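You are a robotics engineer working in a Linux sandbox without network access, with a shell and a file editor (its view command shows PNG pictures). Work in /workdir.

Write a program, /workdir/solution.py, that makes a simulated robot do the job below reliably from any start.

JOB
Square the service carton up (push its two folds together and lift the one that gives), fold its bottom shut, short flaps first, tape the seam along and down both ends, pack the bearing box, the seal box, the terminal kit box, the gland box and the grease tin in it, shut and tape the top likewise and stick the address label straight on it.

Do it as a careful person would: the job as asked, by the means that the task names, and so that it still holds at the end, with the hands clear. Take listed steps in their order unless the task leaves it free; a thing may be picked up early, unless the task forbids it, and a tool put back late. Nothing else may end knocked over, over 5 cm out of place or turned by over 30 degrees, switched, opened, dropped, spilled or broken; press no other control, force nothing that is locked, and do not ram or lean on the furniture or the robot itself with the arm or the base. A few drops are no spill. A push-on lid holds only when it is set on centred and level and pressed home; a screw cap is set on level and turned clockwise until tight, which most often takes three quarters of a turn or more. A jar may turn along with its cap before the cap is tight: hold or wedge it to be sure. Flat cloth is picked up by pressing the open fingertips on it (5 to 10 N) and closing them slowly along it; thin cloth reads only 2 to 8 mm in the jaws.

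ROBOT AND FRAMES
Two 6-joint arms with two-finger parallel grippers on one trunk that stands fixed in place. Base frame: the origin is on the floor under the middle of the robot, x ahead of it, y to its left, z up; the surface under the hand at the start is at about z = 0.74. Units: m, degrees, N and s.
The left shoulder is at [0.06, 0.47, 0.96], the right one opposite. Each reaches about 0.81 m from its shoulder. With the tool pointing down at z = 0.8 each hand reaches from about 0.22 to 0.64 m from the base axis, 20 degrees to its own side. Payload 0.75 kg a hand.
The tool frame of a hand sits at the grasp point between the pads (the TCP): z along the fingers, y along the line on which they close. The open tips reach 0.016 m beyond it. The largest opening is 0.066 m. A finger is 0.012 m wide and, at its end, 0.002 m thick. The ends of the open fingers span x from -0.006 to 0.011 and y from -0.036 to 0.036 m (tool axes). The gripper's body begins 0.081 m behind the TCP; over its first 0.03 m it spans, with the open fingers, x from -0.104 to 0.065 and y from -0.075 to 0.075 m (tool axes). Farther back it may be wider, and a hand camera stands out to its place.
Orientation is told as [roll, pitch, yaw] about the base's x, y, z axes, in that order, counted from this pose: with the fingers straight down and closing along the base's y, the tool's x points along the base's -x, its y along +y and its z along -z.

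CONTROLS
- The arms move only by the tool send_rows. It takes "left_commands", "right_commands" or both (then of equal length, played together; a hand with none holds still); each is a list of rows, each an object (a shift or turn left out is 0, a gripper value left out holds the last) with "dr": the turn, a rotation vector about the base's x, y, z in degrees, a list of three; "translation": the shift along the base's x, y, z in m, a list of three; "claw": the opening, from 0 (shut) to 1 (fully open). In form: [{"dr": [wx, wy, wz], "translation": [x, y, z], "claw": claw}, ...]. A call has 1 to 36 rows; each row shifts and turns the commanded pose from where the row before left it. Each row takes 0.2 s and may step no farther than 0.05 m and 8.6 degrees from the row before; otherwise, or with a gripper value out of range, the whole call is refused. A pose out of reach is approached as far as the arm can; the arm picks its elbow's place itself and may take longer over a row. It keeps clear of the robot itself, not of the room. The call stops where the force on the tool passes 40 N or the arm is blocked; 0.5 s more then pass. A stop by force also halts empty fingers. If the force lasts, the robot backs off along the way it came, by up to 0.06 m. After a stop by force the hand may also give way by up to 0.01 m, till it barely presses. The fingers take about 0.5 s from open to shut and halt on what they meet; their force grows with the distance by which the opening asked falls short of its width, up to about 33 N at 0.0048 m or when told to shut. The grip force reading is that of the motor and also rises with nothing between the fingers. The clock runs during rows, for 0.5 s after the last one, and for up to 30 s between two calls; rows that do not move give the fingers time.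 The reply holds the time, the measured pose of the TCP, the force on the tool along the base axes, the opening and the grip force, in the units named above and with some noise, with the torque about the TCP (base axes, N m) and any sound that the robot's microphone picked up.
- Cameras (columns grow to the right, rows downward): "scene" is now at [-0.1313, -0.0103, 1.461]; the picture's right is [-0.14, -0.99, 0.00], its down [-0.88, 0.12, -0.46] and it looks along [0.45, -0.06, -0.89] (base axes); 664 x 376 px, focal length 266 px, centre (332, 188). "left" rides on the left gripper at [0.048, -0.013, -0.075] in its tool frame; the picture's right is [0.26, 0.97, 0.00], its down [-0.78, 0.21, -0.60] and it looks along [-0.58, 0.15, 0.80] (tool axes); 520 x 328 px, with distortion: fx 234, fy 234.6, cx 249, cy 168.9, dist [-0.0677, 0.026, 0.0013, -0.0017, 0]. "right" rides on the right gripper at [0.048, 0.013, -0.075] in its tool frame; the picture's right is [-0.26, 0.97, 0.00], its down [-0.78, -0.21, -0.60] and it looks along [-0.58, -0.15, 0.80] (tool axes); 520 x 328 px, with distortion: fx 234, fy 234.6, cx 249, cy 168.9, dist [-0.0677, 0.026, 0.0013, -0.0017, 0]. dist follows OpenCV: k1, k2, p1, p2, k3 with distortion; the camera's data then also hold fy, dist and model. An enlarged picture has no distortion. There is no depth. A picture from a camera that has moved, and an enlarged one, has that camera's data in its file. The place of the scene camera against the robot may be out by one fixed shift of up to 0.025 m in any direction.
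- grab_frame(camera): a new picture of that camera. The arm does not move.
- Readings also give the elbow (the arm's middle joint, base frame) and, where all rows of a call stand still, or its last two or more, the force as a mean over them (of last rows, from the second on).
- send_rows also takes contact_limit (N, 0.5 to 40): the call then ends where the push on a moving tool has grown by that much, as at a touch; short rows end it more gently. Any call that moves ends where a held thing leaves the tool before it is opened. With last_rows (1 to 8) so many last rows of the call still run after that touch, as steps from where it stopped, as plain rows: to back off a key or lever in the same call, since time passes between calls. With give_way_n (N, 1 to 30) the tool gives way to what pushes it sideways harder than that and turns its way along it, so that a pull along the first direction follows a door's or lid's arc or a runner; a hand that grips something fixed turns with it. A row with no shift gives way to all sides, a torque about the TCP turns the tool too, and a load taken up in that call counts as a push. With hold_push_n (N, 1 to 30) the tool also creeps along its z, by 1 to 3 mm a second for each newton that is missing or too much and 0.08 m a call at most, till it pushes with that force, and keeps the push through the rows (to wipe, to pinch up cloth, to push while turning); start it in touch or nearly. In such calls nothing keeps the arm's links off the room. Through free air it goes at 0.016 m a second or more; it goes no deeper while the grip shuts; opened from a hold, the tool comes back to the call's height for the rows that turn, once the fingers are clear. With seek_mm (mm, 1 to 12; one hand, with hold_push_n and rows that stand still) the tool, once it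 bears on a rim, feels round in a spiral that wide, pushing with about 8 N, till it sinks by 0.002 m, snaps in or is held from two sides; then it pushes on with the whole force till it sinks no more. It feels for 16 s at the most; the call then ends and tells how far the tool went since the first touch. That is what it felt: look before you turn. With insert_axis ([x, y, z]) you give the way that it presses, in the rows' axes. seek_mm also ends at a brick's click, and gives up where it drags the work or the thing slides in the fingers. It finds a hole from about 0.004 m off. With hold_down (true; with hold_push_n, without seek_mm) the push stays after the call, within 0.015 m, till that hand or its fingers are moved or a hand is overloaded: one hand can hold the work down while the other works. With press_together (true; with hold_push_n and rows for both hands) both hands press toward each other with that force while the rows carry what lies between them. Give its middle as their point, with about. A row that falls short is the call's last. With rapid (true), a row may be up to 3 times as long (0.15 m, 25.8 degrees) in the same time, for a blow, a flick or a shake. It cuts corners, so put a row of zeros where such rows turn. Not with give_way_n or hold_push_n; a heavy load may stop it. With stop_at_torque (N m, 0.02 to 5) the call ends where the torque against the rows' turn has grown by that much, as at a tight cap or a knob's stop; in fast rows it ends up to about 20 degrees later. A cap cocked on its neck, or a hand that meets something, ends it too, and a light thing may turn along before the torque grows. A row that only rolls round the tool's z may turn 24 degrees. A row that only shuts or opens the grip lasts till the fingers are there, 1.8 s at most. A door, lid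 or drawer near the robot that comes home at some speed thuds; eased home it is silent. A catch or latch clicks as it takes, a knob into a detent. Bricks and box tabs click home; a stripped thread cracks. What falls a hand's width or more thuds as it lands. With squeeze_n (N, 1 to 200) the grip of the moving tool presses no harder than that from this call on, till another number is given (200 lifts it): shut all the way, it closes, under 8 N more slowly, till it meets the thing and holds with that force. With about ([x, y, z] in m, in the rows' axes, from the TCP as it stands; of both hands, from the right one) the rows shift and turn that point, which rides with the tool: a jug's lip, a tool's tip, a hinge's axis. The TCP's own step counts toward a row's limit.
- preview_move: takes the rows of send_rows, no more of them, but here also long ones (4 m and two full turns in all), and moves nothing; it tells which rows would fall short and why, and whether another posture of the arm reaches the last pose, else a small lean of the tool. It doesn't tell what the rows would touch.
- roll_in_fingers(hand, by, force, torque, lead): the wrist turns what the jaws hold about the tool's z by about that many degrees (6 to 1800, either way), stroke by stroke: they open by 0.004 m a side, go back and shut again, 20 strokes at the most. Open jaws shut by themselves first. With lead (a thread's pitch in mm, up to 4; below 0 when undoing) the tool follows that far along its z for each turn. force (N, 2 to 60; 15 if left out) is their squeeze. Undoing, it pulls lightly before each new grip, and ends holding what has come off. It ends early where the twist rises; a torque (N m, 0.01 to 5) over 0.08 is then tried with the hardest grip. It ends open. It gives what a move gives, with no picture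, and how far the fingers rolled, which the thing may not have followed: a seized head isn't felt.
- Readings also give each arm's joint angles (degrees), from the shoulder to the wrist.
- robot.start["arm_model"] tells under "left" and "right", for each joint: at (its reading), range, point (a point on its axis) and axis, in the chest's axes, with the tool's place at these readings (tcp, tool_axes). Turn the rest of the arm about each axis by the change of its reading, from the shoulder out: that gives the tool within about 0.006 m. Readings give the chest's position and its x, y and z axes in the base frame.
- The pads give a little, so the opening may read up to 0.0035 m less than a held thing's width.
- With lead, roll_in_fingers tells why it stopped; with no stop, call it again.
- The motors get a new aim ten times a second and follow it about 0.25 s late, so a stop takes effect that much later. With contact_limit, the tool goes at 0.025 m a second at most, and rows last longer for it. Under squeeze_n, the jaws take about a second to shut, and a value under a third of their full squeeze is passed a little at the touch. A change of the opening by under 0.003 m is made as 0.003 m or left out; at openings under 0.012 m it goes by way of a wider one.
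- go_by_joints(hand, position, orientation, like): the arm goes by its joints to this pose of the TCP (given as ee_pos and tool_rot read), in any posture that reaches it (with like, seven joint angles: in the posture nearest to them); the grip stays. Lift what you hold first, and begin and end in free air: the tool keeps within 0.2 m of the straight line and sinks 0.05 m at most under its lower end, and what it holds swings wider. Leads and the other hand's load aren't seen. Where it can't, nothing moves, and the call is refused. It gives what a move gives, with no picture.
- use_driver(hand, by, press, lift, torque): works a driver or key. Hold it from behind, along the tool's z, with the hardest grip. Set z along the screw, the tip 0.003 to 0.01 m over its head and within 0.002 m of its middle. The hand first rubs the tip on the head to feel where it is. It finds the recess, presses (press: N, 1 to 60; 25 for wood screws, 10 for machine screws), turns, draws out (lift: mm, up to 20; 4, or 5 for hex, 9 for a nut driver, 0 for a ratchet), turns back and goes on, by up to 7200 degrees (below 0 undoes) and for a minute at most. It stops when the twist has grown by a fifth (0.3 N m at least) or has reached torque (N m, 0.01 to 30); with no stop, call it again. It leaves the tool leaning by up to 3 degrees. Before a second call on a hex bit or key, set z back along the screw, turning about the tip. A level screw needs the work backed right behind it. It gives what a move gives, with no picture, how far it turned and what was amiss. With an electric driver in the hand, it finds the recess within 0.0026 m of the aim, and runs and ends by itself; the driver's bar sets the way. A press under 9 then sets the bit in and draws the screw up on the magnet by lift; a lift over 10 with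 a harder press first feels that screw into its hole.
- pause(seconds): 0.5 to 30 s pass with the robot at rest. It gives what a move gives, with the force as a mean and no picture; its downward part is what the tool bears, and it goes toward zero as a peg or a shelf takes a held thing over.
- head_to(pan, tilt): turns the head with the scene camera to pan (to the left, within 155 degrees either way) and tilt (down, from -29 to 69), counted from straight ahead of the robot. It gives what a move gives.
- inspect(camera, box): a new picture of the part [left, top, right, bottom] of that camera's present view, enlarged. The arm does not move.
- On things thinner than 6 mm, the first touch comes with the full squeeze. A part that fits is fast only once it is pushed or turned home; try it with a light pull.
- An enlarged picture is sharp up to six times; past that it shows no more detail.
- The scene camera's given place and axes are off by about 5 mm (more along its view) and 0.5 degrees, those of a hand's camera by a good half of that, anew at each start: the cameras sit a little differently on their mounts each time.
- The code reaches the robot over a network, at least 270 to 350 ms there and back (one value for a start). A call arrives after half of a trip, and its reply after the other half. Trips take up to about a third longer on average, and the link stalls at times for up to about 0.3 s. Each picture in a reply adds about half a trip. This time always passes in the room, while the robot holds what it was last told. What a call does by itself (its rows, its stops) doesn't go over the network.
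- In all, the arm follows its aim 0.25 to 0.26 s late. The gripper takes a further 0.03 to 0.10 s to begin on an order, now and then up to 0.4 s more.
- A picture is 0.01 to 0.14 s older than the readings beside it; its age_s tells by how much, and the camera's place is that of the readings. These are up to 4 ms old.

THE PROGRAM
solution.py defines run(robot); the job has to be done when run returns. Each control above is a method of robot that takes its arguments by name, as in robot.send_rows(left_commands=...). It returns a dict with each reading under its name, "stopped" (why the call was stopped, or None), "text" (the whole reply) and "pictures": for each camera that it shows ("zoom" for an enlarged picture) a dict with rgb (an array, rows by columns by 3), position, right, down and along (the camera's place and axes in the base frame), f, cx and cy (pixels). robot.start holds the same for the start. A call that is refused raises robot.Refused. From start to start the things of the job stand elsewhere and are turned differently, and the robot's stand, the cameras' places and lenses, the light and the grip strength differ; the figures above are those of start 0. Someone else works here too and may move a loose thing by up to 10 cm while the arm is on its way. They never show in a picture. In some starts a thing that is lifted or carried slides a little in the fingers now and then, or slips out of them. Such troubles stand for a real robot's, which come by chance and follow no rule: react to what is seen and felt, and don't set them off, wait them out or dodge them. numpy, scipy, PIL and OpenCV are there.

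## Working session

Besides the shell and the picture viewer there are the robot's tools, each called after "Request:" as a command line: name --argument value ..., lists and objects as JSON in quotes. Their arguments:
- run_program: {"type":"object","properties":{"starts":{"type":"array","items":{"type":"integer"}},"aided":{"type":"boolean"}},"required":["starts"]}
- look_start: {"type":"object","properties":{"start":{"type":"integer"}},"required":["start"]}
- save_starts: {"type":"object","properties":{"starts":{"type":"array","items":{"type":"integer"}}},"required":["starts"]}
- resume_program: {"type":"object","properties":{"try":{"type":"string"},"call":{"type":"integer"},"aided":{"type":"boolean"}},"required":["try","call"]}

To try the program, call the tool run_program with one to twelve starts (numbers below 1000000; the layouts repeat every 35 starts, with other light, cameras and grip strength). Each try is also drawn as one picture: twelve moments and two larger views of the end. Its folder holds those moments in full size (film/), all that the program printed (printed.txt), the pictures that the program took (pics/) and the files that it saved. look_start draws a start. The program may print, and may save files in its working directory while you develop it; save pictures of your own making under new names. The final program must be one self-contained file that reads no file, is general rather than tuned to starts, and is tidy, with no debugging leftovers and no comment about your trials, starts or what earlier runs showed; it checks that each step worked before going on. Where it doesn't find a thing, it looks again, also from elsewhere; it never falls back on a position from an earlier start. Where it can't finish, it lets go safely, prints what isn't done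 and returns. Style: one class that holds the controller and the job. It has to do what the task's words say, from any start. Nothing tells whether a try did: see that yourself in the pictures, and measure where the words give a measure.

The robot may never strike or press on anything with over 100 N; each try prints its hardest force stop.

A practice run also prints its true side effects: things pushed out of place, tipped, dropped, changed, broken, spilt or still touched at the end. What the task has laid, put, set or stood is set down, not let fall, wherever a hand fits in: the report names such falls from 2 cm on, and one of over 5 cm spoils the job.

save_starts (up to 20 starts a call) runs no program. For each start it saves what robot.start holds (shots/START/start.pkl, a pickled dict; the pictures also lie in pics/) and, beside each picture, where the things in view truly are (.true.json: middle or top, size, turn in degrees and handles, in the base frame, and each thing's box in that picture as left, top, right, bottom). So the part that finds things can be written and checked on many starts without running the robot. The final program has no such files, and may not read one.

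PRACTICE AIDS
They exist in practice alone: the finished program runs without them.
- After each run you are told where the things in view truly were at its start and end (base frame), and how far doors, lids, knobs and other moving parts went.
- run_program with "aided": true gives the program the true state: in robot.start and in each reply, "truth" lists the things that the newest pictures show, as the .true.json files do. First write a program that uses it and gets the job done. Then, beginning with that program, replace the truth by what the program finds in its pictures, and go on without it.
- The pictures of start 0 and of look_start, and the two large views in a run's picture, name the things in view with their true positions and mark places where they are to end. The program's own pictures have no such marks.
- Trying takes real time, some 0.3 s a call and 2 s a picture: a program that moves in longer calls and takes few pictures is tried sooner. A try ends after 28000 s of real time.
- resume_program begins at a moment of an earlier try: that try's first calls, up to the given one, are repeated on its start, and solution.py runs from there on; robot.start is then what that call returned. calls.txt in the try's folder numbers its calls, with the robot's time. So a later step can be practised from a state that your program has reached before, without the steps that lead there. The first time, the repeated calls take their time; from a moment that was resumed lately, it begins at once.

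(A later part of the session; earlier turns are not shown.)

```bash
cd /workdir && cat src/00_head.py src/10_arms.py
```

```text
"""Erects, packs, tapes and labels the service carton.

Lengths are in metres, angles in degrees. A pose is (position, rotation matrix) in the base frame; a waypoint
adds the wrench that the hand is to exert there. A place is (x, y, yaw) on the bench. A shape is a list of convex
parts, each given by its corners. The carton's axes are u (along the seam), w (across it) and up.
"""
from itertools import product

import cv2
import numpy as np
from scipy.ndimage import gaussian_filter1d
from scipy.spatial.transform import Rotation


def vec(*values):
    return np.array(values[0] if len(values) == 1 else values, float)


X, Y, Z = np.eye(3)
ZERO = np.zeros(3)
DOWN = np.diag([-1., 1., -1.])
LEFT, RIGHT = HANDS = ('left', 'right')
SIDE = {LEFT: 1, RIGHT: -1}
BENCH = 0.74

JOINT_LOW = vec(-175, -104, 2, -175, 1, -175)
JOINT_HIGH = vec(175, 70, 178, 175, 126, 175)
STIFFNESS = vec(78, 180, 180, 50, 50, 20)           # N m per radian
UPPER_ARM, FOREARM, HAND_LENGTH = vec(.06, 0, .3), .3, .1998
EASY_REACH = .565                                   # farther from the shoulder the force reading is unusable
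OPENING = .066
TIP = vec(0, 0, .016)
HULL = vec([(x, y * s, z) for s in (-1, 1) for x, y, z in (
    (0, .036, .016), (.022, .075, -.072), (-.022, .075, -.072), (.022, .075, -.1), (-.022, .075, -.1),
    (.065, .027, -.065), (.065, .027, -.092), (-.115, .022, -.1), (-.115, .022, -.145),
    (.04, .04, -.22), (-.04, .04, -.22))])
CAMERA_EYE = {hand: vec(.048, -.013 * SIDE[hand], -.075) for hand in HANDS}

# How far things may be from where they read. An arm's rows: six joints, its camera's shift and turn, its foot's.
ARM_DOUBT = vec([1, .6, .6], [3, 3, 3], [.003] * 3, [.35] * 3, [.004] * 3, [.4, .4, .01])
SCENE_DOUBT = vec([.015] * 3, [.6] * 3)

HALF_CARTON = vec(.122, .087, 0)                    # to the middle of the walls
FLAP = .086
RIM_ON_FLAPS, RIM_ON_BOTTOM = .187, .104            # height of the long flaps' creases
SITE = vec(.39, -.05, -25)                          # where both hands reach the carton best

WARM = vec(1, 0, -1)


def unit(v):
    return v / np.linalg.norm(v, axis=-1, keepdims=True)


def cos_sin(angle):
    return np.cos(np.radians(angle)), np.sin(np.radians(angle))


def bearing(v):
    return np.degrees(np.arctan2(v[1], v[0]))


def wrap(angle, period=360):
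    return (angle + period / 2) % period - period / 2


def spin(rotation_vector):
    return cv2.Rodrigues(np.radians(rotation_vector))[0]


def rotvec(matrix):
    return Rotation.from_matrix(matrix).as_rotvec(degrees=True)


def rz(angle):
    return spin(Z * angle)


def aim(heading, lean=0., roll=0.):
    """Fingers leaning from straight down toward a heading, then rolled about themselves."""
    return rz(heading) @ spin(-Y * lean) @ DOWN @ rz(roll)


def at(point, rotation, force=ZERO, offset=TIP):
    """The waypoint that has the tool's point `offset` at `point`, pushing there with `force`."""
    arm = rotation @ offset
    return point - arm, rotation, np.r_[force, np.cross(arm, force)]


def shifted(pose, by=ZERO, force=ZERO):
    return at(pose[0] + by, pose[1], force, ZERO)


def facing(hand, eye, target, roll=0.):
    """The waypoint that has the hand's camera at `eye` and shows the target clear of the fingers."""
    sight = unit(target - eye)
    rotation = aim(bearing(sight), np.degrees(np.arccos(-sight[2])), roll) @ spin(vec(6 * SIDE[hand], 23, 0))
    return at(eye, rotation, offset=CAMERA_EYE[hand])


def blend(a, b, share):
    return (a[0] + (b[0] - a[0]) * share, spin(rotvec(b[1] @ a[1].T) * share) @ a[1],
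            *(x + (y - x) * share for x, y in zip(a[2:], b[2:])))


def steps_between(a, b, shift, turn):
    return int(np.ceil(max(np.linalg.norm(b[0] - a[0]) / shift, np.linalg.norm(rotvec(b[1] @ a[1].T)) / turn) - 1e-6))


def lowest(pose):
    return pose[0][2] + (HULL @ pose[1][2]).min()


def shoulder(hand):
    return vec(.06, .47 * SIDE[hand], .96)


def stretch(hand, pose):
    """The wrist's distance from the shoulder."""
    return np.linalg.norm(pose[0] - pose[1][:, 2] * HAND_LENGTH - shoulder(hand))


def forward(hand, joints):
    """The tool's pose, and each joint's axis and pivot."""
    twist = -SIDE[hand] * Z
    point, rotation, hinges = shoulder(hand), np.eye(3), []
    for angle, axis, link in zip(joints, (twist, Y, Y, twist, Y, twist),
                                 (ZERO, UPPER_ARM, Z * FOREARM, ZERO, ZERO, Z * HAND_LENGTH)):
        hinges.append((rotation @ axis, point))
        rotation = rotation @ spin(axis * angle)
        point = point + rotation @ link
    return point, rotation, hinges


def jacobian(hand, joints):
    point, _, hinges = forward(hand, joints)
    axes, pivots = map(np.array, zip(*hinges))
    return np.c_[np.cross(axes, point - pivots), axes].T


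def inverse(hand, pose):
    """Joint angles with the elbow up and the wrist bent forward; NaN out of reach."""
    wrist = pose[0] - pose[1][:, 2] * HAND_LENGTH - shoulder(hand)
    upper, crank = np.linalg.norm(UPPER_ARM), np.arctan2(UPPER_ARM[0], UPPER_ARM[2])
    cosine = (wrist @ wrist - upper ** 2 - FOREARM ** 2) / (2 * upper * FOREARM)
    if abs(cosine) > 1:
        return np.full(6, np.nan)
    bend = np.arccos(cosine)
    lift = np.degrees(np.arctan2(np.hypot(*wrist[:2]), wrist[2]) - crank
                      - np.arctan2(FOREARM * np.sin(bend), upper + FOREARM * cosine))
    waist, elbow = bearing(wrist), np.degrees(bend + crank)
    rest = (rz(waist) @ spin(Y * (lift + elbow))).T @ pose[1]
    sign = -SIDE[hand]
    return vec(sign * waist, lift, elbow, sign * bearing(rest[:, 2]), np.degrees(np.arccos(np.clip(rest[2, 2], -1, 1))),
               sign * bearing((-rest[2, 0], rest[2, 1])))


def block(xs, ys, zs):
    return vec(list(product(xs, ys, zs)))


def drum(x, y, radius, zs):
    return vec([(x + radius * c, y + radius * s, z) for c, s in zip(*cos_sin(np.arange(0, 360, 15))) for z in zs])


def spot(place, height=0.):
    return vec(place[0], place[1], BENCH + height)


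def placed(shape, place):
    rotation = rz(place[2])
    return [spot(place) + part @ rotation.T for part in shape]


def flat_carton():
    """The upper faces of the folded carton, about the middle of the wall that it lies on."""
    left = [block((-.1178, .046), (-.1356, .1356), [0]), block((-.1215, .05), (-.05, .05), [0])]
    right = [block((.054, .2878), (-.137, .137), [.0147]), block((.05, .2915), (-.052, .052), [.0147])]
    return [part + np.outer(.009 + .019 * part[:, 0], Z) for part in left] + right


def lying_carton(slant):
    part = block((-.124, .124), (-.136, .136), (0, .177))
    return [part + np.outer(part[:, 2] * np.radians(slant), X)]


def standing_carton(rim, flaps):
    """The carton with its upper flaps (at -u, +u, -w, +w) folded in by these angles from upright."""
    shape = [block((-.124, .124), (-.089, .089), (0, rim - .002))]
    for wall, angle in zip((-X, X, -Y, Y), flaps):
        half = np.where(wall, .002, HALF_CARTON - .005)
        flap = block((-half[0], half[0]), (-half[1], half[1]), (0, FLAP))
        shape.append(flap @ spin(np.cross(wall, Z) * angle).T + crease(wall, rim))
    return shape


def crease(wall, rim):
    return wall * HALF_CARTON + Z * (rim - .004 * abs(wall[0]))


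def project(view, points):
    local = (points - view['eye']) @ view['axes']
    return view['centre'] + view['focal'] * local[..., :2] / np.maximum(local[..., 2:], .02)


def sample(image, pixels):
    """The image's values at these pixels; NaN outside it."""
    grid = pixels.astype('f4').reshape(len(pixels), -1, 2)
    values = cv2.remap(image, grid[..., 0], grid[..., 1], cv2.INTER_LINEAR, borderValue=(np.nan,) * 3)
    return values.reshape(pixels.shape[:-1] + image.shape[2:])


def silhouette(pixels, shape, size):
    """The mask of a shape whose corners show at these pixels, and the rim of each part as corner indices."""
    mask, rims, first = np.zeros(size, 'f4'), [], 0
    for part in shape:
        rims.append(first + cv2.convexHull(pixels[first:first + len(part)].astype('f4'), returnPoints=False)[:, 0])
        cv2.fillConvexPoly(mask, (pixels[rims[-1]] * 16).round().astype('i4'), 1, shift=4)
        first += len(part)
    return mask, rims


def edge_marks(view, shape, tint, reach):
    """Looks across the shape's outline, `reach` pixels to each side, for where the tint ends.

    Gives each outline point as weights of the corners, its outward normal and the edge found (NaN for none).
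    """
    corners = np.concatenate(shape)
    pixels, each = project(view, corners), np.eye(len(corners))
    mask, rims = silhouette(pixels, shape, view['rgb'].shape[:2])
    weights, tangents = [], []
    for a, b in ((a, b) for rim in rims for a, b in zip(rim, np.roll(rim, -1))):
        count = min(int(np.linalg.norm(pixels[b] - pixels[a]) / 8 + .5), 40)
        weights += [each[a] + (each[b] - each[a]) * (i + .5) / count for i in range(count)]
        tangents += [pixels[b] - pixels[a]] * count
    weights, tangents = vec(weights), unit(vec(tangents))
    points, normals = project(view, weights @ corners), tangents[:, ::-1] * (1, -1)
    outer = sample(mask, points[:, None] + normals[:, None] * vec(2.5, 5, 8)[:, None]).max(1) < .5
    weights, tangents, points, normals = (x[outer] for x in (weights, tangents, points, normals))
    if not outer.any():
        return weights, normals, points
    offsets = np.arange(-reach - 4, reach + 4.01, .5)
    colours = sample(view['rgb'], points[:, None, None] + offsets[:, None, None] * normals[:, None, None]
                     + np.arange(-2, 3)[:, None] * tangents[:, None, None]).mean(2)
    fall = np.nan_to_num(-2 * gaussian_filter1d(colours @ tint, 2, axis=1, order=1))
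    light = colours.max(2)
    fall[~(np.roll(light, -7, 1) > .35 * np.roll(light, 7, 1)) & (tint.sum() == 0)] = 0     # hidden by an arm
    fall[:, :8] = fall[:, -8:] = 0
    best = np.clip(fall.argmax(1), 1, len(offsets) - 2)
    before, peak, after = (fall[np.arange(len(best)), best + i] for i in (-1, 0, 1))
    found = offsets[best] + .25 * (before - after) / np.minimum(before - 2 * peak + after, -1e-6)
    found[(peak < 4) | (before <= 0) | (after <= 0)] = np.nan
    return weights, normals, points + found[:, None] * normals


def confirmed(view, shape, tint):
    """The share of the shape's outline that lies on an edge of the picture."""
    weights, _, edges = edge_marks(view, shape, tint, 4)
    return np.sum(np.linalg.norm(project(view, weights @ np.concatenate(shape)) - edges, axis=1) < 1.5) / max(len(edges), 1)


def fit_outline(model, guess, doubt, tint, reach):
    """Tunes the values of `model` (values -> shape, views) until the shape's outline lies on the pictures' edges."""
    def misses(change):
        shape, views = model(guess + change * doubt)
        corners = np.concatenate(shape)
        return np.concatenate([((project(view, weights @ corners) - edges) * normals).sum(1)
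                               for view, (weights, normals, edges) in zip(views, marks)])

    change = np.zeros(len(guess))
    for pixels in np.r_[np.geomspace(reach, 4, 5).round(), 4]:
        shape, views = model(guess + change * doubt)
        marks = [edge_marks(view, shape, tint, pixels) for view in views]
        for scale in pixels / vec(3, 5, 7):
            miss = misses(change)
            slopes = np.nan_to_num([misses(change + step) - miss for step in np.eye(len(guess)) * .01]) / .01
            weighted = slopes * np.nan_to_num(.25 / (scale ** 2 + miss ** 2))
            change -= np.linalg.solve(weighted @ slopes.T + np.eye(len(guess)), weighted @ np.nan_to_num(miss) + change)
    return guess + change * doubt


def tan(colours):
    """How much like card these colours are, from 0 to 1."""
    red, green, blue = np.moveaxis(colours, -1, 0)
    return np.clip((red - blue) / (red + 1e-3) * 8 - .6, 0, 1) * (green > .68 * red) * (blue > .3 * red) * (red > .6)


class Trouble(Exception):
    """A step has not worked."""


class Packer:
    def __init__(self, robot):
        self.robot = robot
        self.reading = dict(robot.start)
        self.error = {LEFT: ARM_DOUBT * 0, RIGHT: ARM_DOUBT * 0, 'scene': SCENE_DOUBT * 0}
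        self.goal = {hand: shifted(self.read_pose(hand)) for hand in HANDS}
        self.command = {hand: self.read_pose(hand) for hand in HANDS}
        self.last_way = {hand: np.zeros(6) for hand in HANDS}
        self.trim = {hand: np.zeros(6) for hand in HANDS}
        self.load = {hand: (0, ZERO) for hand in HANDS}
        self.heard = ''
        self.overview = None
        self.carton, self.rim, self.site = None, RIM_ON_FLAPS, SITE

    # ---- The arms: soft joints with friction, which read a few degrees wrong ----

    def call(self, control, **arguments):
        try:
            reply = getattr(self.robot, control)(**arguments)
        except self.robot.Refused as refusal:
            raise Trouble(f'{control} was refused: {refusal}')
        self.reading.update(reply)
        self.heard += reply.get('heard') or ''
        return reply

    def read_pose(self, hand):
        angles = self.reading[hand + '_tool_rot']
        return vec(self.reading[hand + '_ee_pos']), Rotation.from_euler('xyz', angles, degrees=True).as_matrix() @ DOWN

    def opening(self, hand):
        return self.reading[hand + '_opening']

    def true_pose(self, hand, joints):
        error = self.error[hand]
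        point, rotation, _ = forward(hand, joints + error[:2].ravel())
        tilt = spin(error[5])
        return shoulder(hand) + error[4] + tilt @ (point - shoulder(hand)), tilt @ rotation

    def pose(self, hand):
        return self.true_pose(hand, inverse(hand, self.read_pose(hand)))

    def joints(self, hand, pose):
        """What the joints read when the tool truly has this pose."""
        error = self.error[hand]
        back = spin(-error[5])
        return inverse(hand, (shoulder(hand) + back @ (pose[0] - shoulder(hand) - error[4]), back @ pose[1])) - error[:2].ravel()

    def reachable(self, hand, pose, margin=8):
        joints = self.joints(hand, pose)
        return stretch(hand, pose) < EASY_REACH and np.all((JOINT_LOW + margin < joints) & (joints < JOINT_HIGH - margin))

    def lead(self, hand, waypoint, way):
        """The command that holds a waypoint against the arm's sag, its friction, its load and the push asked."""
        joints = self.joints(hand, waypoint)
        if not np.all((JOINT_LOW < joints) & (joints < JOINT_HIGH)):
            raise Trouble(f'the {hand} arm cannot reach {waypoint[0].round(3)}')
        rates = jacobian(hand, joints)
        lever = rates[2]
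        sag = vec(0, -.15 - 2.2 * lever[1], .45, -2.6 * lever[3], -1.2 * lever[4], 0)
        friction = vec(.15, .1 + 1.15 * abs(lever[1]), .32, .18, .22, .1)
        weight, centre = self.load[hand]
        wrench = waypoint[2] + at(ZERO, waypoint[1], Z * weight, centre)[2]
        return forward(hand, joints - sag + friction * way + np.degrees(wrench @ rates / STIFFNESS) + self.trim[hand])[:2]

    def move(self, left=None, right=None, speed=.15, turning=35, rows=1, rest=1, claw=None, sliding=1., **options):
        """Takes each hand through its waypoint or list of waypoints, in step with the other."""
        routes = {hand: route if isinstance(route, list) else [route]
                  for hand, route in zip(HANDS, (left, right)) if route is not None}
        ticks = [{hand: (self.goal[hand], self.last_way[hand], self.command[hand]) for hand in routes}]
        for leg in range(max(map(len, routes.values()))):
            ends = {hand: (ticks[-1][hand][0], route[min(leg, len(route) - 1)]) for hand, route in routes.items()}
            count = max(rows, *(steps_between(*pair, speed * .2, turning * .2) for pair in ends.values()))
            for share in np.arange(1, count + 1) / count:
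                before, after = ticks[-1], {}
                for hand, pair in ends.items():
                    waypoint = blend(*pair, share)
                    turned = self.joints(hand, waypoint) - self.joints(hand, before[hand][0])
                    way = np.clip(before[hand][1] + turned / .04, -1, 1)
                    after[hand] = waypoint, way, self.lead(hand, waypoint, way * sliding)
                parts = max(1, *(steps_between(before[hand][2], after[hand][2], .049, 8.5) for hand in routes))
                ticks += [{hand: (*after[hand][:2], blend(before[hand][2], after[hand][2], (i + 1) / parts))
                           for hand in routes} for i in range(parts)]
        ticks += ticks[-1:] * rest
        claws = claw if isinstance(claw, dict) else dict.fromkeys(routes, claw)
        for first in range(0, len(ticks) - 1, 36):
            self.send(ticks[first:first + 37], claws, options)

    def send(self, ticks, claws, options):
        commands = {}
        for hand in ticks[0]:
            poses = [tick[hand][2] for tick in ticks]
            rows = [{'translation': (b[0] - a[0]).tolist(), 'dr': rotvec(b[1] @ a[1].T).tolist()}
                    for a, b in zip(poses, poses[1:])]
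            if claws.get(hand) is not None:
                rows[0]['claw'] = float(claws[hand])
            commands[hand + '_commands'] = rows
        reply = self.call('send_rows', **commands, **options)
        for hand, state in ticks[-1].items():
            self.goal[hand], self.last_way[hand], self.command[hand] = state
        if reply['stopped'] or 'out of reach' in reply['text']:
            for hand in ticks[0]:
                self.goal[hand], self.command[hand] = shifted(self.pose(hand)), self.read_pose(hand)
                self.trim[hand] = np.zeros(6)
            raise Trouble(f'a move was cut short ({reply["stopped"] or "out of reach"})')

    def shift(self, left=None, right=None, **options):
        self.move(*(by if by is None else shifted(self.goal[hand], by) for hand, by in zip(HANDS, (left, right))), **options)

    def grip(self, claw, *hands, **options):
        self.move(**{hand: self.goal[hand] for hand in hands}, claw=claw, rest=4, **options)

    def travel(self, left=None, right=None, **options):
        """Goes through free air by the joints, sinking no lower than at either end."""
        routes = {}
        ends = {hand: end for hand, end in zip(HANDS, (left, right)) if end is not None}
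        spans = {hand: (self.joints(hand, self.goal[hand]), self.joints(hand, end)) for hand, end in ends.items()}
        widest = np.max([np.abs(last - first) for first, last in spans.values()])
        if np.isnan(widest):
            raise Trouble('a pose is out of reach')
        for hand, (first, last) in spans.items():
            floor = min(lowest(self.goal[hand]), lowest(ends[hand]))
            poses = [self.true_pose(hand, joints) for joints in np.linspace(first, last, int(widest / 7) + 2)[1:]]
            routes[hand] = [shifted(pose, Z * max(0, floor - lowest(pose))) for pose in poses]
            self.trim[hand] = np.zeros(6)
        self.move(**routes, speed=.22, turning=40, **options)

    def restart_arm(self, hand, pose):
        """Brings an arm, whatever its posture and last command, to a pose in free air."""
        self.trim[hand], self.last_way[hand] = np.zeros(6), np.zeros(6)
        command = self.lead(hand, pose, 0)
        self.call('go_by_joints', hand=hand, position=command[0].tolist(), like=np.insert(self.joints(hand, pose), 2, 0).tolist(),
                  orientation=Rotation.from_matrix(command[1] @ DOWN).as_euler('xyz', degrees=True).tolist())
        self.goal[hand], self.command[hand] = pose, command

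    def lag(self, hand):
        return self.goal[hand][0] - self.pose(hand)[0]

    def settle(self, *hands, rounds=2, along=(X, Y, Z)):
        """Trims away what is left between the hands and their goals, along some of the carton's axes."""
        axes = vec(along) @ rz(self.carton[2]).T
        for _ in range(rounds):
            lags = {hand: axes @ self.lag(hand) @ axes for hand in hands}
            lags = {hand: np.clip(lag, -.008, .008) for hand, lag in lags.items() if np.linalg.norm(lag) > .001}
            if not lags:
                return
            for hand, lag in lags.items():
                rates = jacobian(hand, self.joints(hand, self.goal[hand]))
                turn = np.r_[np.degrees(np.linalg.solve(rates[:3, :3], lag)), ZERO]
                turn[np.abs(turn) < .04] = 0
                self.trim[hand] = self.trim[hand] + turn * np.where(self.last_way[hand] * turn < 0, .5, 1)
                self.last_way[hand] = np.where(turn, np.sign(turn), self.last_way[hand])
            self.move(**{hand: self.goal[hand] for hand in lags})

    def feel(self, *hands, way=-Z, step=.004, most=.04, lag=.0035):
        """Steps the hands along a direction until each is held up, and leaves them just touching."""
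        touches = {}
        for _ in range(round(most / step)):
            self.shift(**{hand: way * step for hand in hands if hand not in touches}, speed=.03)
            for hand in hands:
                if hand not in touches and self.lag(hand) @ way > lag:
                    touches[hand] = shifted(self.goal[hand], -way * (self.lag(hand) @ way))
            if len(touches) == len(hands):
                return self.move(**touches, sliding=0)
        raise Trouble('nothing was felt where something should be')
```

```bash
cd /workdir && cat src/20_eyes.py src/30_erect.py src/90_run.py
```

```text
    # ---- The cameras ----

    def snap(self, camera, box=None):
        """A picture without distortion, with the camera's pose as it reads."""
        reply = self.call('inspect', camera=camera, box=box) if box else self.call('grab_frame', camera=camera)
        picture, = reply['pictures'].values()
        view = dict(camera=camera, rgb=picture['rgb'].astype('f4'), eye=vec(picture['position']),
                    axes=np.c_[picture['right'], picture['down'], picture['along']],
                    focal=vec(picture['f'], picture.get('fy', picture['f'])), centre=vec(picture['cx'], picture['cy']))
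        if picture.get('dist') is not None:
            lens = np.r_[np.c_[np.diag(view['focal']), view['centre']], [Z]]
            maps = cv2.initUndistortRectifyMap(lens, vec(picture['dist']), None, lens, view['rgb'].shape[1::-1], cv2.CV_32F)
            view['rgb'] = sample(view['rgb'], np.dstack(maps))
        if camera in HANDS:
            point, rotation = self.read_pose(camera)
            view.update(joints=inverse(camera, (point, rotation)), eye=(view['eye'] - point) @ rotation,
                        axes=rotation.T @ view['axes'])
        return view

    def corrected(self, view):
        camera = view['camera']
        point, rotation = self.true_pose(camera, view['joints']) if camera in HANDS else (ZERO, np.eye(3))
        shift, turn = self.error[camera][2:4] if camera in HANDS else self.error[camera]
        return dict(view, eye=point + rotation @ (view['eye'] + shift), axes=rotation @ spin(turn) @ view['axes'])

    def look(self, camera):
        return self.corrected(self.snap(camera))

    def zoom_box(self, point, radius):
        """The part of the scene camera's view that holds a ball of this radius."""
        view = self.corrected(self.overview)
        size = vec(view['rgb'].shape[1::-1])
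        half = size * np.clip(radius * view['focal'][1] / np.linalg.norm(point - view['eye']) / size[1], 1 / 12, .5)
        middle = np.clip(project(view, point), half, size - half)
        return np.r_[middle - half, middle + half].round().astype(int).tolist()

    def zoom(self, point, radius):
        return self.corrected(self.snap('scene', self.zoom_box(point, radius)))

    def search(self, view, shape, likeness, around, half_size, yaws, cell=.003):
        """The place near `around` at which a shape best covers the pixels of its colour, and how well (up to 1)."""
        height = max(part[:, 2].max() for part in shape)
        xs, ys = (middle + np.arange(-half, half, cell) for middle, half in zip(around, half_size))
        ground = np.dstack([*np.meshgrid(xs, ys, indexing='ij'), np.full((len(xs), len(ys)), BENCH + height)])
        score = np.nan_to_num(likeness(self.balanced(view, sample(view['rgb'], project(view, ground))))).astype('f4')
        half, best = int(max(np.abs(part).max() for part in shape) * 1.3 / cell) + 12, (-1, None)
        for yaw in yaws:
            rays = np.concatenate(placed(shape, (*around[:2], yaw))) - view['eye']
            hits = view['eye'] + rays * (BENCH + height - view['eye'][2]) / rays[:, 2:]
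            inside = silhouette((hits[:, :2] - around[:2])[:, ::-1] / cell + half, shape, (2 * half + 1,) * 2)[0]
            border = cv2.dilate(inside, np.ones((7, 7))) - inside
            match = cv2.filter2D(score, -1, inside / inside.sum() - border / border.sum(), borderType=cv2.BORDER_CONSTANT)
            i, j = np.unravel_index(match.argmax(), match.shape)
            best = max(best, (match[i, j], (xs[i], ys[j], yaw)))
        return vec(best[1]), best[0]

    def balanced(self, view, colours):
        """Colours as multiples of the bench's."""
        bench = sample(view['rgb'], project(view, block(np.arange(.32, .62, .01), np.arange(-.6, .6, .01), [BENCH])))
        return colours / np.nanmedian(bench, 0)

    def locate(self, shape, guess, views, tint=WARM, reach=20, doubt=(.02, .02, 5)):
        place = fit_outline(lambda values: (placed(shape, values), views), vec(guess), vec(doubt), tint, reach)
        return place, max(confirmed(view, placed(shape, place), tint) for view in views)

    def calibration_poses(self, hand, target, count=9):
        """Poses that show the target, with the joints set as differently as may be."""
        poses = [facing(hand, vec(x, target[1] + y * SIDE[hand], z), target, roll)
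                 for x, y, z, roll in product((.24, .33, .42, .51), (-.1, .02, .14, .26), (1, 1.1, 1.18), range(0, 360, 45))]
        poses = [pose for pose in poses if self.reachable(hand, pose, 14) and lowest(pose) > .92
                 and (pose[0] + HULL @ pose[1].T)[:, 0].max() < .6 and np.linalg.norm(pose[0] - target) > .22]
        joints = vec([self.joints(hand, pose) for pose in poses])
        apart = np.linalg.norm((joints[:, None] - joints) * (2, 2, 2, 1, 1.5, .7), axis=2)
        chosen = [np.argmin(np.abs(joints - self.joints(hand, self.goal[hand])).sum(1))]
        while len(chosen) < count:
            chosen.append(apart[chosen].min(0).argmax())
        for i in range(1, count):
            chosen[i:] = sorted(chosen[i:], key=lambda other: apart[chosen[i - 1], other])
        return [poses[i] for i in chosen]

    def fit_errors(self, place, views):
        """Finds the arms' and cameras' errors from pictures of the flat carton."""
        def model(values):
            rows = values.reshape(-1, 3)
            self.error = {LEFT: rows[1:7], RIGHT: rows[7:13], 'scene': rows[13:]}
            return placed(flat_carton(), rows[0]), [self.corrected(view) for view in views]

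        guess = np.r_[[place], self.error[LEFT], self.error[RIGHT], self.error['scene']].ravel()
        values = fit_outline(model, guess, np.r_[[(.03, .03, 3)], ARM_DOUBT, ARM_DOUBT, SCENE_DOUBT].ravel(), WARM, 45)
        shape, views = model(values)
        return values[:3], [confirmed(view, shape, WARM) for view in views]

    # ---- The carton ----

    def on_carton(self, point, rotation, force=ZERO, offset=TIP):
        """A waypoint given in the carton's axes."""
        turn = rz(self.carton[2])
        return at(spot(self.carton) + turn @ point, turn @ rotation, turn @ force, offset)

    def on_flap(self, wall, angle, rotation, radius=.06, gap=.005, push=0., aside=ZERO, offset=TIP):
        """A waypoint off the outer face of an upper flap that is folded in by `angle`."""
        c, s = cos_sin(angle)
        normal = wall * c + Z * s
        point = crease(wall, self.rim) + (Z * c - wall * s) * radius + normal * gap + aside
        return self.on_carton(point, rotation, -normal * push, offset)

    def carton_point(self, hand, offset=TIP):
        """Where a point of the tool is, in the carton's axes."""
        point, rotation = self.pose(hand)
        return (point + rotation @ offset - spot(self.carton)) @ rz(self.carton[2])

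    def lookout(self, hand):
        return facing(hand, vec(.27, .33 * SIDE[hand], 1.17), spot(self.site, .08))

    def park(self, *hands):
        self.travel(**{hand: self.lookout(hand) for hand in hands or HANDS}, claw=1)

    def find_carton(self, shape, guess, doubt):
        """Updates the carton's place from the lookouts, and gives the values that set its shape."""
        self.park()
        for reach in (20, 35):
            views = [self.zoom(spot(self.carton, .1), .22), self.look(LEFT), self.look(RIGHT)]
            values = fit_outline(lambda values: (placed(shape(values[3:]), values), views), np.r_[self.carton, guess],
                                 np.r_[.02, .02, 6, doubt], WARM, reach)
            shares = sorted(confirmed(view, placed(shape(values[3:]), values), WARM) for view in views)
            self.drawn('carton', views, placed(shape(values[3:]), values), values, shares)  #dev
            if shares[1] > .35:
                self.carton = values[:3]
                return values[3:]
            self.carton = self.search(self.look('scene'), shape(guess), tan, self.carton, (.2, .2),
                                      self.carton[2] + np.arange(-40, 41, 4))[0]
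        raise Trouble('the carton is not seen as it should be')

    def find_standing(self, short, long, doubt=12):
        return self.find_carton(lambda flaps: standing_carton(self.rim, flaps), vec(short, short, long, long), [doubt] * 4)

    def find_flat(self):
        self.overview = self.snap('scene')
        place, match = self.search(self.corrected(self.overview), flat_carton(), tan, vec(.45, 0), (.35, .6),
                                   range(-135, -44, 3), .004)
        self.log('flat', place, match)  #dev
        if match < .4:
            raise Trouble('the flat carton is not in sight')
        return place

    def calibrate(self):
        """Learns the arms' and the cameras' errors from pictures of the flat carton."""
        for hand in HANDS:
            self.restart_arm(hand, at(vec(.25, .45 * SIDE[hand], 1.08), aim(-30 * SIDE[hand], 15)))
        self.call('head_to', pan=0, tilt=55)
        place = self.find_flat()
        middle = placed([vec([[.085, 0, .01]])], place)[0][0]
        views = [self.snap('scene', self.zoom_box(middle, .2))]
        for hand in HANDS:
            for pose in self.calibration_poses(hand, middle):
                self.travel(**{hand: pose}, claw=1, rest=3)
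                views.append(self.snap(hand))
            self.park(hand)
        self.carton, shares = self.fit_errors(place, views)
        self.site = vec(max(SITE[0], self.carton[0] - .05), *SITE[1:])
        self.log('calibrated', self.carton, np.round(shares, 2), self.error)  #dev
        if shares[0] < .4 or np.median(shares) < .5:
            raise Trouble('the pictures of the flat carton do not agree')

    def square_up(self):
        """Pushes the two folds together, lifts the right one and takes it well past square, as the card springs back."""
        u = rz(self.carton[2]) @ X
        pusher, finger = aim(180, 20, 90), vec(0, -.02, .016)
        end = np.clip(self.carton[1] + .045, .04, .17)      # how far the carton is slid to the right in the end
        room = max(end, .11)                                # and meanwhile, for the left hand to lean away from it

        def swing(angle):
            c, s = cos_sin(angle)
            return vec(c - 1, 0, s - .035) * .17

        def backing(point, lean=8, force=ZERO):
            return self.on_carton(point, spin(X * max(0, 16 - lean / 2)) @ aim(0, lean), force)

        def opened(angle, force, slid=0., lean=8, height=0., press=0., gap=0.):
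            push, up_wall = -unit(X * .41 + swing(angle)) * force, vec(1 / np.tan(np.radians(angle)), 0, 1) * height
            return (backing(stop + X * (slid - gap) + up_wall, lean, -push * X * (gap == 0) - Z * 8 * (height == 0)),
                    self.on_carton(fold + X * slid + swing(angle), pusher, push - Z * press, finger))

        def corner(angle, force=0., press=0.):
            return self.on_carton(fold + swing(angle) + vec(end + .004, 0, -.002), spin(X * 20) @ aim(180, 6, 90),
                                  -X * force - Z * press, vec(0, -OPENING / 2, .016))

        def span():
            return np.linalg.norm(self.carton_point(RIGHT, finger) - self.carton_point(LEFT))

        self.travel(backing(vec(-.132, 0, .12)), self.on_carton(vec(.304, 0, .12), pusher, offset=finger),
                    claw={LEFT: 0, RIGHT: .6})
        self.shift(-Z * .09, -Z * .09, speed=.1)
        self.settle(*HANDS)
        self.shift(-Z * .02, -Z * .02, speed=.05)
        self.feel(*HANDS)
        beside, stop = self.goal[RIGHT], self.carton_point(LEFT)
        self.log('bench', stop, self.carton_point(RIGHT, finger))  #dev
        for hover in (.009, .0105, .0075, .009, .012, .006):
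            self.move(backing(stop, force=-Z * 5), shifted(beside, Z * hover))
            self.settle(RIGHT)
            for _ in range(14):
                self.shift(right=-u * .004, speed=.03)
                self.settle(RIGHT, rounds=1, along=(Y, Z))
                if self.lag(RIGHT) @ u < -.006:
                    break
            stop, fold = self.carton_point(LEFT), self.carton_point(RIGHT, finger)
            self.move(*opened(2, 16), rows=4, sliding=0)
            flat = span()
            self.note('pushed', stop, fold, flat)  #dev
            for angle, force in ((6, 18), (13, 15), (20, 11), (30, 7)):
                self.move(*opened(angle, force), rows=4, speed=.05)
                self.note('angle', angle, span() - flat, self.carton_point(RIGHT, finger) - fold - swing(angle), picture=angle > 25)  #dev
            if -.017 < span() - flat < -.006:
                break
            self.move(*opened(2, 6), speed=.05)
            self.move(right=shifted(beside, Z * .03))
        else:
            raise Trouble('the carton does not open')
        for stage in ((42, 5), (48, 4, 0, 10, .003), (54, 4, .035, 22, .004), (64, 3, .07, 36, .007), (77, 3, .1, 47, .009),
                      (86, 3, room, 52, .01), (88, 2.5, room, 52, .01, 12), (88, 2.5, room, 52, .015, 12, .012),
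                      (88, 2.5, room, 38, .07, 12, .012), (88, 2.5, room, 38, .07, 12), (88, 2.5, room, 38, .07),
                      (88, 2.5, end, 38, .07), (102, 2.5, end, 38, .07), (102, 1, end, 38, .07, 7)):
            self.move(*opened(*stage), rows=4, speed=.05)
            self.note('open', stage[0])  #dev
        self.move(right=corner(103, 1, 8), claw=1, rows=3)
        self.shift(left=Z * .06 - u * .14)
        self.move(right=[corner(110, 1, 5), corner(120, 0, 4), corner(130, 0, 4), corner(137, 0, 5)], rows=3, speed=.05)
        self.call('pause', seconds=5)
        self.note('over')  #dev
        self.move(right=[corner(angle) for angle in (127, 117, 107, 97)], speed=.06)
        self.shift(right=u * .02 + Z * .03)
        self.shift(right=u * .06 + Z * .05)
        self.carton = self.carton + np.r_[u[:2] * end, 0]
        self.slant, = self.find_carton(lambda slant: lying_carton(*slant), [8], [10])
        if abs(self.slant) > 30:
            raise Trouble('the carton has not stayed open')

    def stand_up(self):
        """Takes the open carton by its short bottom flaps and stands it, bottom up, on its top flaps."""
        start, upright = self.carton, vec(self.site[0] - .025, self.site[1] + .015, -90)

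        def holding(hand, tip, lift=0., back=0., slant=0.):
            c, s = cos_sin(tip)
            along, across = spin(Y * slant) @ Z, spin(Y * slant) @ X * -SIDE[hand]
            flap = spin(along * SIDE[hand] * -40 * np.clip((tip - 30) / 50, 0, 1)) @ -Y
            fingers = -flap * np.sin(np.radians(62)) - along * np.cos(np.radians(62))
            body = spin(-X * tip)
            rotation = body @ np.c_[np.cross(np.cross(fingers, -along), fingers), np.cross(fingers, -along), fingers]
            point = vec(-.122 * SIDE[hand], -.047, 0) + flap * .059 + along * .04 - fingers * back
            middle = vec(np.radians(slant) * .087, 0, .089 * c + .137 * s + lift)
            place = start + (upright - start) * (min(1, tip / 35), min(1, tip / 35), tip / 90)
            return at(spot(place) + rz(place[2]) @ (middle + body @ point), rz(place[2]) @ unit(rotation.T).T)

        def both(*stages, **options):
            self.move(*([holding(hand, *stage) for stage in stages] for hand in HANDS), **options)

        self.travel(*(holding(hand, 0, .03, .07, self.slant) for hand in HANDS), claw=.8)
        both((0, 0, .06, self.slant))
        self.settle(*HANDS)
        both((0, 0, 0, self.slant), speed=.06)
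        self.settle(*HANDS)
        self.grip(0, *HANDS)
        self.note('gripped', self.opening(LEFT), self.opening(RIGHT))  #dev
        self.load = dict.fromkeys(HANDS, (.6, ZERO))
        both((0, .04), speed=.08)
        both((15, .04), (30, .04), (45, .04), (60, .03), (75, .025), (90, .02), turning=30)
        self.load = dict.fromkeys(HANDS, (0, ZERO))
        self.note('stood', self.opening(LEFT), self.opening(RIGHT))  #dev
        both((90, 0), speed=.04)
        self.feel(*HANDS, lag=.003)
        self.grip(.5, *HANDS)
        self.shift(vec(0, .03, .035), vec(0, -.03, .035))
        self.shift(vec(0, .05, .02), vec(0, -.05, .02))
        self.carton = upright
        self.find_standing(-15, 0)

    def fold_short_flaps(self, deepest):
        """Folds both at once, and holds them far past square until their creases have set."""
        def flaps(angle, push=0., gap=.005):
            lean = np.interp(angle, (90, 145), (28, 18))
            return [self.on_flap(-X * SIDE[hand], angle, aim(90 - 90 * SIDE[hand], lean), .054, gap, push) for hand in HANDS]

        self.travel(*(shifted(waypoint, Z * .08) for waypoint in flaps(-45)), claw=1)
        self.move(*flaps(-45))
        self.settle(*HANDS)
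        self.move(*flaps(-20), speed=.05)
        for angle in (0, 20, 40, 60, 75, 90, 105, 120, (120 + deepest) / 2, deepest):
            self.move(*flaps(angle, np.interp(angle, (0, 40), (2, 5))), speed=.05, rows=2)
            self.note('short', angle, picture=False)  #dev
            self.settle(*HANDS, along=[Y])      # the grippers only just pass between the long flaps
        self.call('pause', seconds=20)
        self.note('short')  #dev
        for angle in (120, 90, 70, 50):
            self.move(*flaps(angle, 2 * (angle > 90)), speed=.08)
        self.shift(vec(0, .04, .07), vec(0, -.04, .07))

    def fold_short_bottom_flaps(self):
        self.fold_short_flaps(146)
        self.find_standing(90, 0, 5)

    def turn_lengthwise(self):
        """Takes the carton by its front flap and turns it till the seam points away from the robot."""
        def holding(share, lift=0.):
            place = self.carton + (self.site - self.carton) * share
            return at(spot(place, self.rim + .056 + lift) - rz(place[2]) @ Y * HALF_CARTON[1], aim(place[2], -15 * (1 - share)))

        self.travel(right=holding(0, .05), claw=.7)
        self.settle(RIGHT)
        self.move(right=holding(0), speed=.06)
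        self.grip(0, RIGHT)
        self.move(right=[holding(share, .005) for share in np.linspace(0, 1, 7)] + [holding(1)], turning=25)
        self.grip(.6, RIGHT)
        self.move(right=holding(1, .06))
        self.carton = self.site
        self.find_standing(90, 0, 5)

    def fold_long_bottom_flaps(self):
        """Folds one after the other, each while the other hand backs the carton up."""
        rotations = {LEFT: aim(-90, 55), RIGHT: aim(90, 45)}

        def flap(hand, angle, radius=.066, gap=.004, push=0.):
            return self.on_flap(Y * SIDE[hand], angle, rotations[hand], radius, gap, push)

        def fold(hand, other, height):
            for angle, push in ((0, 0), (15, 6), (30, 6), (50, 5), (70, 4), (86, 4)):
                self.move(**{hand: flap(hand, angle, push=push), other: flap(other, 0, height, .003, push * cos_sin(angle)[0])},
                          speed=.04, rows=3)
            self.note('long', self.lag(hand))  #dev

        self.travel(flap(LEFT, 0, .1, .06), flap(RIGHT, 0, .11, .06))
        self.move(flap(LEFT, -20), flap(RIGHT, 0, .025, .025))
        self.settle(*HANDS)
        fold(LEFT, RIGHT, .025)
        self.move([flap(LEFT, 70), flap(LEFT, 40), flap(LEFT, 0, .04, .02), flap(LEFT, 0, -.012, .02)],
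                  [flap(RIGHT, 0, .025, .015), flap(RIGHT, 0, gap=.012)])
        fold(RIGHT, LEFT, -.012)
        self.move([flap(LEFT, 0, -.012, .03), flap(LEFT, 0, .1, .04)],
                  [flap(RIGHT, 70), flap(RIGHT, 40), flap(RIGHT, 0, .1, .04)], speed=.1)
        self.find_standing(90, 48)

    def hold_flaps(self):
        """Brings both long flaps down and leaves the left hand's fingers on them, one on each."""
        def left(angle, gap=.008, push=0.):
            return self.on_flap(Y, angle, aim(0, 40), .06, gap, push, vec(-.03, -OPENING / 2, 0))

        def right(angle, radius=.06, gap=.008, push=0.):
            return self.on_flap(-Y, angle, aim(90, 45), radius, gap, push, X * .07)

        self.travel(shifted(left(45, .04), Z * .03), right(0, .1, .03), claw={LEFT: 1, RIGHT: .4})
        self.move(left(45, .04), right(45, gap=.02))
        self.settle(*HANDS)
        self.move(right=[right(angle, push=(angle - 30) / 10) for angle in (45, 60, 75, 90)], speed=.05)
        self.move([left(angle, push=(angle - 30) / 6) for angle in (45, 60, 75, 90)], speed=.05)
        self.move(right=[right(90, gap=.03), right(0, .1, .06)])
        self.note('held', self.carton_point(LEFT))  #dev
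        self.park(RIGHT)

    # ---- The job ----

    def steps(self):
        return [('find the carton', self.calibrate),
                ('square the carton up', self.square_up),
                ('stand it bottom up', self.stand_up),
                ('fold the short bottom flaps', self.fold_short_bottom_flaps),
                ('turn it lengthwise', self.turn_lengthwise),
                ('fold the long bottom flaps', self.fold_long_bottom_flaps),
                ('hold the bottom shut', self.hold_flaps)]
```

```bash
cd /workdir && cat dev/e15.py dev/e14.py; cat dev/wrap.py dev/go.py dev/last.sh dev/build.sh; ls runs | tail -5
```

```text
from rig import *
from e12 import *
from e14 import stand, short
def more(g):
    c,M=stand(g); u,w,_=M.T; Y=g.truth['c inside']['yaw']; g.log(c,Y)
    def P(h,a,r=.055,off=.006,lean=20):
        s=SG[h]; ca,sa=cs(a); return tip(c+s*.12*u+r*(-s*sa*u+ca*Z)+off*(s*ca*u+sa*Z),aim(Y+90+90*s,lean,0))
    def F(h,a,f): s=SG[h]; ca,sa=cs(a); return -f*(s*ca*u+sa*Z)
    for a,f in ((90,4),(105,4),(120,4),(135,4),(145,4)):
        g.mv(**{h:P(h,a,.055,lean=20) for h in H},push={h:F(h,a,f) for h in H},v=.04,rows=3); look(g,c,90)
    g.mv(**{h:[P(h,a,.055) for a in (120,90,70,50,30)] for h in H},push={h:Z*0 for h in H},v=.08); look(g,c,90)
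    g.by(left=Z*.05-u*.04,right=Z*.05+u*.04); look(g,c,90)
    g.note(g.r.pause(seconds=5)); look(g,c,90)
def main(robot):
    g=Rig2(robot); g.park(); g.state(); square(g); standup(g); short(g); more(g)
from rig import *
from e12 import *
def stand(g):
    "centre of the rim (inner), long axis u (to the right), w"
    t=g.truth['c inside']; M=rz(t['yaw']); return A(t['top'][0],t['top'][1],.924),M
def short(g):
    g.down(*H,step=.004,lag=.003); g.mv(left=g.aim['left'],right=g.aim['right'],claw=.5,rest=3)
    g.mv(**{h:(g.aim[h][0]-g.aim[h][1][:,2]*.05,None) for h in H}); look(g,A(.4,-.05,.9),90)
    c,M=stand(g); u,w,_=M.T; Y=g.truth['c inside']['yaw']; g.log(c,Y)
    R={'left':aim(Y,20,0),'right':aim(Y+180,20,0)}
    def P(h,a,r=.055,off=.008):
        s=SG[h]; ca,sa=cs(a); return tip(c+s*.12*u+r*(-s*sa*u+ca*Z)+off*(s*ca*u+sa*Z),R[h])
    g.mv(**{h:[(P(h,-45)[0]+Z*.08,R[h]),P(h,-45,.06)] for h in H},claw=1); g.settle(*H); look(g,c,90)
    for a in (-20,0,20,40,65,90):
        g.mv(**{h:P(h,a,.06) for h in H},v=.04); look(g,c,90)
def main(robot):
    g=Rig2(robot); g.park(); g.state(); square(g); standup(g); short(g)


import sys; sys.path.insert(0,'/workdir/dev')
import harness, pickle, os, time, traceback
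np.set_printoptions(precision=3,suppress=True,linewidth=250)
def fmt(a):
    if isinstance(a,dict): return ' '.join(f'{k}:{fmt(v)}' for k,v in a.items())
    if isinstance(a,(np.ndarray,list,tuple)): return '['+' '.join(fmt(x) for x in np.ravel(a))+']'
    if isinstance(a,(float,np.floating)): return f'{a*1e3:.0f}m' if 0<abs(a)<1.3 and a!=1 else f'{a:.1f}'.replace('.0','')
    return str(a)
class Dev(Packer):
    out=None; truth={}; pictures=True; folder='.'
    def log(s,*a):
        if Dev.out and s.robot.n>=s.robot._quiet: print(f'[{s.robot.n}]',*map(fmt,a),file=Dev.out,flush=True)
    def call(s,control,**kw):
        r=Packer.call(s,control,**kw)
        for t in r.get('truth') or []: Dev.truth[t['name'].replace('service carton','c').strip()]=t
        if r.get('heard'): s.log('heard',r['heard'])
        if r['stopped'] or 'out of reach' in r['text']: s.log('STOP',r['stopped'],[l for l in r['text'].split('\n') if 'reach' in l or 'clear' in l][:2])
        return r
    def state(s):
        o=[]; T=Dev.truth
        if 'c' in T:
            c=T['c']; up=c['tilt']>45 and 'c inside' in T
            o.append(fmt(vec(*(T['c inside']['top'] if up else c['centre']),(T['c inside'] if up else c)['yaw'],c['tilt'])))
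        return ' '.join(o+sorted(''.join(w[0] for w in n.split()[1:3])+f"={t['now']:.0f}" for n,t in T.items() if n.startswith('c ') and 'now' in t and n not in('c back wall','c left wall') and abs(t['now'])>1))
    def note(s,*a,picture=True,at=None,radius=.22):
        if picture and Dev.pictures: s.zoom(spot(s.carton,.1) if at is None else at,radius)
        s.log(*a,'| lag',*[' '.join('%.0f'%x for x in s.lag(h)*1e3)+';' for h in HANDS],*(['|',s.state()] if picture else []))
    def thing(s,name):
        t=Dev.truth.get(name); return t and vec(*t['centre'],t['yaw'],t['tilt'])
    def drawn(s,name,views,shape,*a):
        s.log(name,*a,'|',s.state() if name=='carton' else s.thing(name))
        if not Dev.out or s.robot.n<s.robot._quiet: return
        ims=[]
        for v in views:
            im=np.nan_to_num(v['rgb'])[:,:,::-1].astype('u1').copy(); px=project(v,np.concatenate(shape))
            for rim in silhouette(px,shape,im.shape[:2])[1]: cv2.polylines(im,[(px[rim]*16).astype('i4')],True,(255,0,255),1,cv2.LINE_AA,4)
            ims.append(cv2.resize(im,(int(im.shape[1]*328/im.shape[0]),328)))
        cv2.imwrite(f"{Dev.folder}/fit_{s.robot.n:04d}_{name.split()[0]}.png",np.hstack(ims))
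def drive(robot,replay=None,first=0,upto=0,last=99,quiet=None):
    "first: step to begin with, from the checkpoint of the try 'replay'; calls up to 'upto' are replayed"
    R=harness.Rec(robot,replay,upto); R._quiet=upto if quiet is None else quiet; s=Dev(R)
    if replay:
        d=harness.rundir(replay); ck=pickle.load(open(d+'/check.pkl','rb')); n,state,Dev.truth=pickle.loads(ck[first]); s.__dict__.update(state); R.n=n
        ck={k:v for k,v in ck.items() if k<=first}
        for e in R._log[1:n+1]: R._w(e)
    else: ck={}
    drive.R=R; drive.s=s; steps=s.steps()
    for i,(name,step) in list(enumerate(steps))+[(len(steps),('end',None))]:
        if i<first: continue
        ck[i]=pickle.dumps((R.n,{k:v for k,v in s.__dict__.items() if k!='robot'},Dev.truth))
        if robot: pickle.dump(ck,open('check.pkl','wb'))
        if i>last or not step: break
        s.log('STEP',i,name,'t',s.reading['t'])
        try: step()
        except Trouble as e:
            s.log('TROUBLE',e,traceback.format_exc().split('\n')[3:12:2] if 0 else [f.lineno for f in traceback.extract_tb(e.__traceback__)]); print('TROUBLE',name,e)
            if robot: s.snap('scene')
            return
    s.log('END t',s.reading['t'])
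"""go.py [try first_step [max_call]] [-l last_step] [-x extra.py]: writes solution.py; with a try, finds the call to resume from."""
import sys,os,subprocess
sys.path.insert(0,'/workdir/dev'); import harness
a=sys.argv[1:]; opt=lambda k,d:(a.pop(a.index(k)+1),a.remove(k))[0] if k in a else d
last=int(opt('-l',99)); extra=opt('-x',None); show=opt('-s',None)
subprocess.run('/workdir/dev/build.sh'); src=open('/workdir/dev/job.py').read()+open('/workdir/dev/wrap.py').read()+(open(extra).read() if extra else '')
rep=None; first=upto=0
if a:
    rep=os.path.basename(harness.rundir(a[0])); first=int(a[1]); g={'__name__':'x'}; exec(compile(src,'solution','exec'),g)
    if show: g['Dev'].out=sys.stdout; g['Dev'].folder='/workdir/dev/fits'; os.makedirs('/workdir/dev/fits',exist_ok=True)
    try: g['drive'](None,rep,first,int(a[2]) if len(a)>2 else 10**9,last,quiet=int(show or 0)); upto=g['drive'].R.n
    except harness.Mismatch as m: upto=m.args[0]; print(m.args)
    except AttributeError as e:
        if 'NoneType' not in str(e): raise
        upto=int(a[2])
    print('resume',rep,upto)
else: compile(src,'solution','exec')
if not show: open('/workdir/solution.py','w').write(src+f"\n\ndef run(robot):\n    Dev.out=open('dbg.txt','w'); drive(robot,{rep!r},{first},{upto},{last})\n")
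#!/bin/bash
# last.sh [npics] [cols] [scale] [lines] [try]: the newest try's log, and a montage of its last pictures
d=$(ls -d /workdir/runs/${5}*/ | sort -V | tail -1); echo $d
tail -n ${4:-40} $d/dbg.txt | cut -c1-260
[ "${1:-6}" != 0 ] && python3 /workdir/dev/mont.py /workdir/dev/v.png ${2:-3} ${3:-0.8} $(ls $d/pics/*.png | sort -V | tail -${1:-6})
true
#!/bin/bash
cat /workdir/src/*.py > /workdir/dev/job.py
059_start21
060_start21
061_start21
062_start21
063_start21
```

```bash
cd /workdir && tail -40 runs/061_start21/printed.txt | cut -c1-260; echo; tail -30 runs/063_start21/printed.txt | cut -c1-260; ls runs/063_start21 runs/063_start21/pics | head -50
```

```text
TROUBLE fold the short bottom flaps a move was cut short (stopped in row 9 (left hand): the force on the tool passed its limit at 40 N (the readings are from after the stop); the commanded pose is now the measured one)

TROUBLE fold the short bottom flaps enough
runs/063_start21:
calls.txt
check.pkl
dbg.txt
film
film.png
log.pkl
pics
printed.txt
solution.py

runs/063_start21/pics:
174_right.json
174_right.png
179_zoom.json
179_zoom.png
181_zoom.json
181_zoom.png
183_zoom.json
183_zoom.png
184_left.json
184_left.png
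187_zoom.json
187_zoom.png
189_zoom.json
189_zoom.png
190_left.json
190_left.png
192_zoom.json
192_zoom.png
194_zoom.json
194_zoom.png
195_left.json
195_left.png
196_zoom.json
196_zoom.png
197_scene.json
197_scene.png
```

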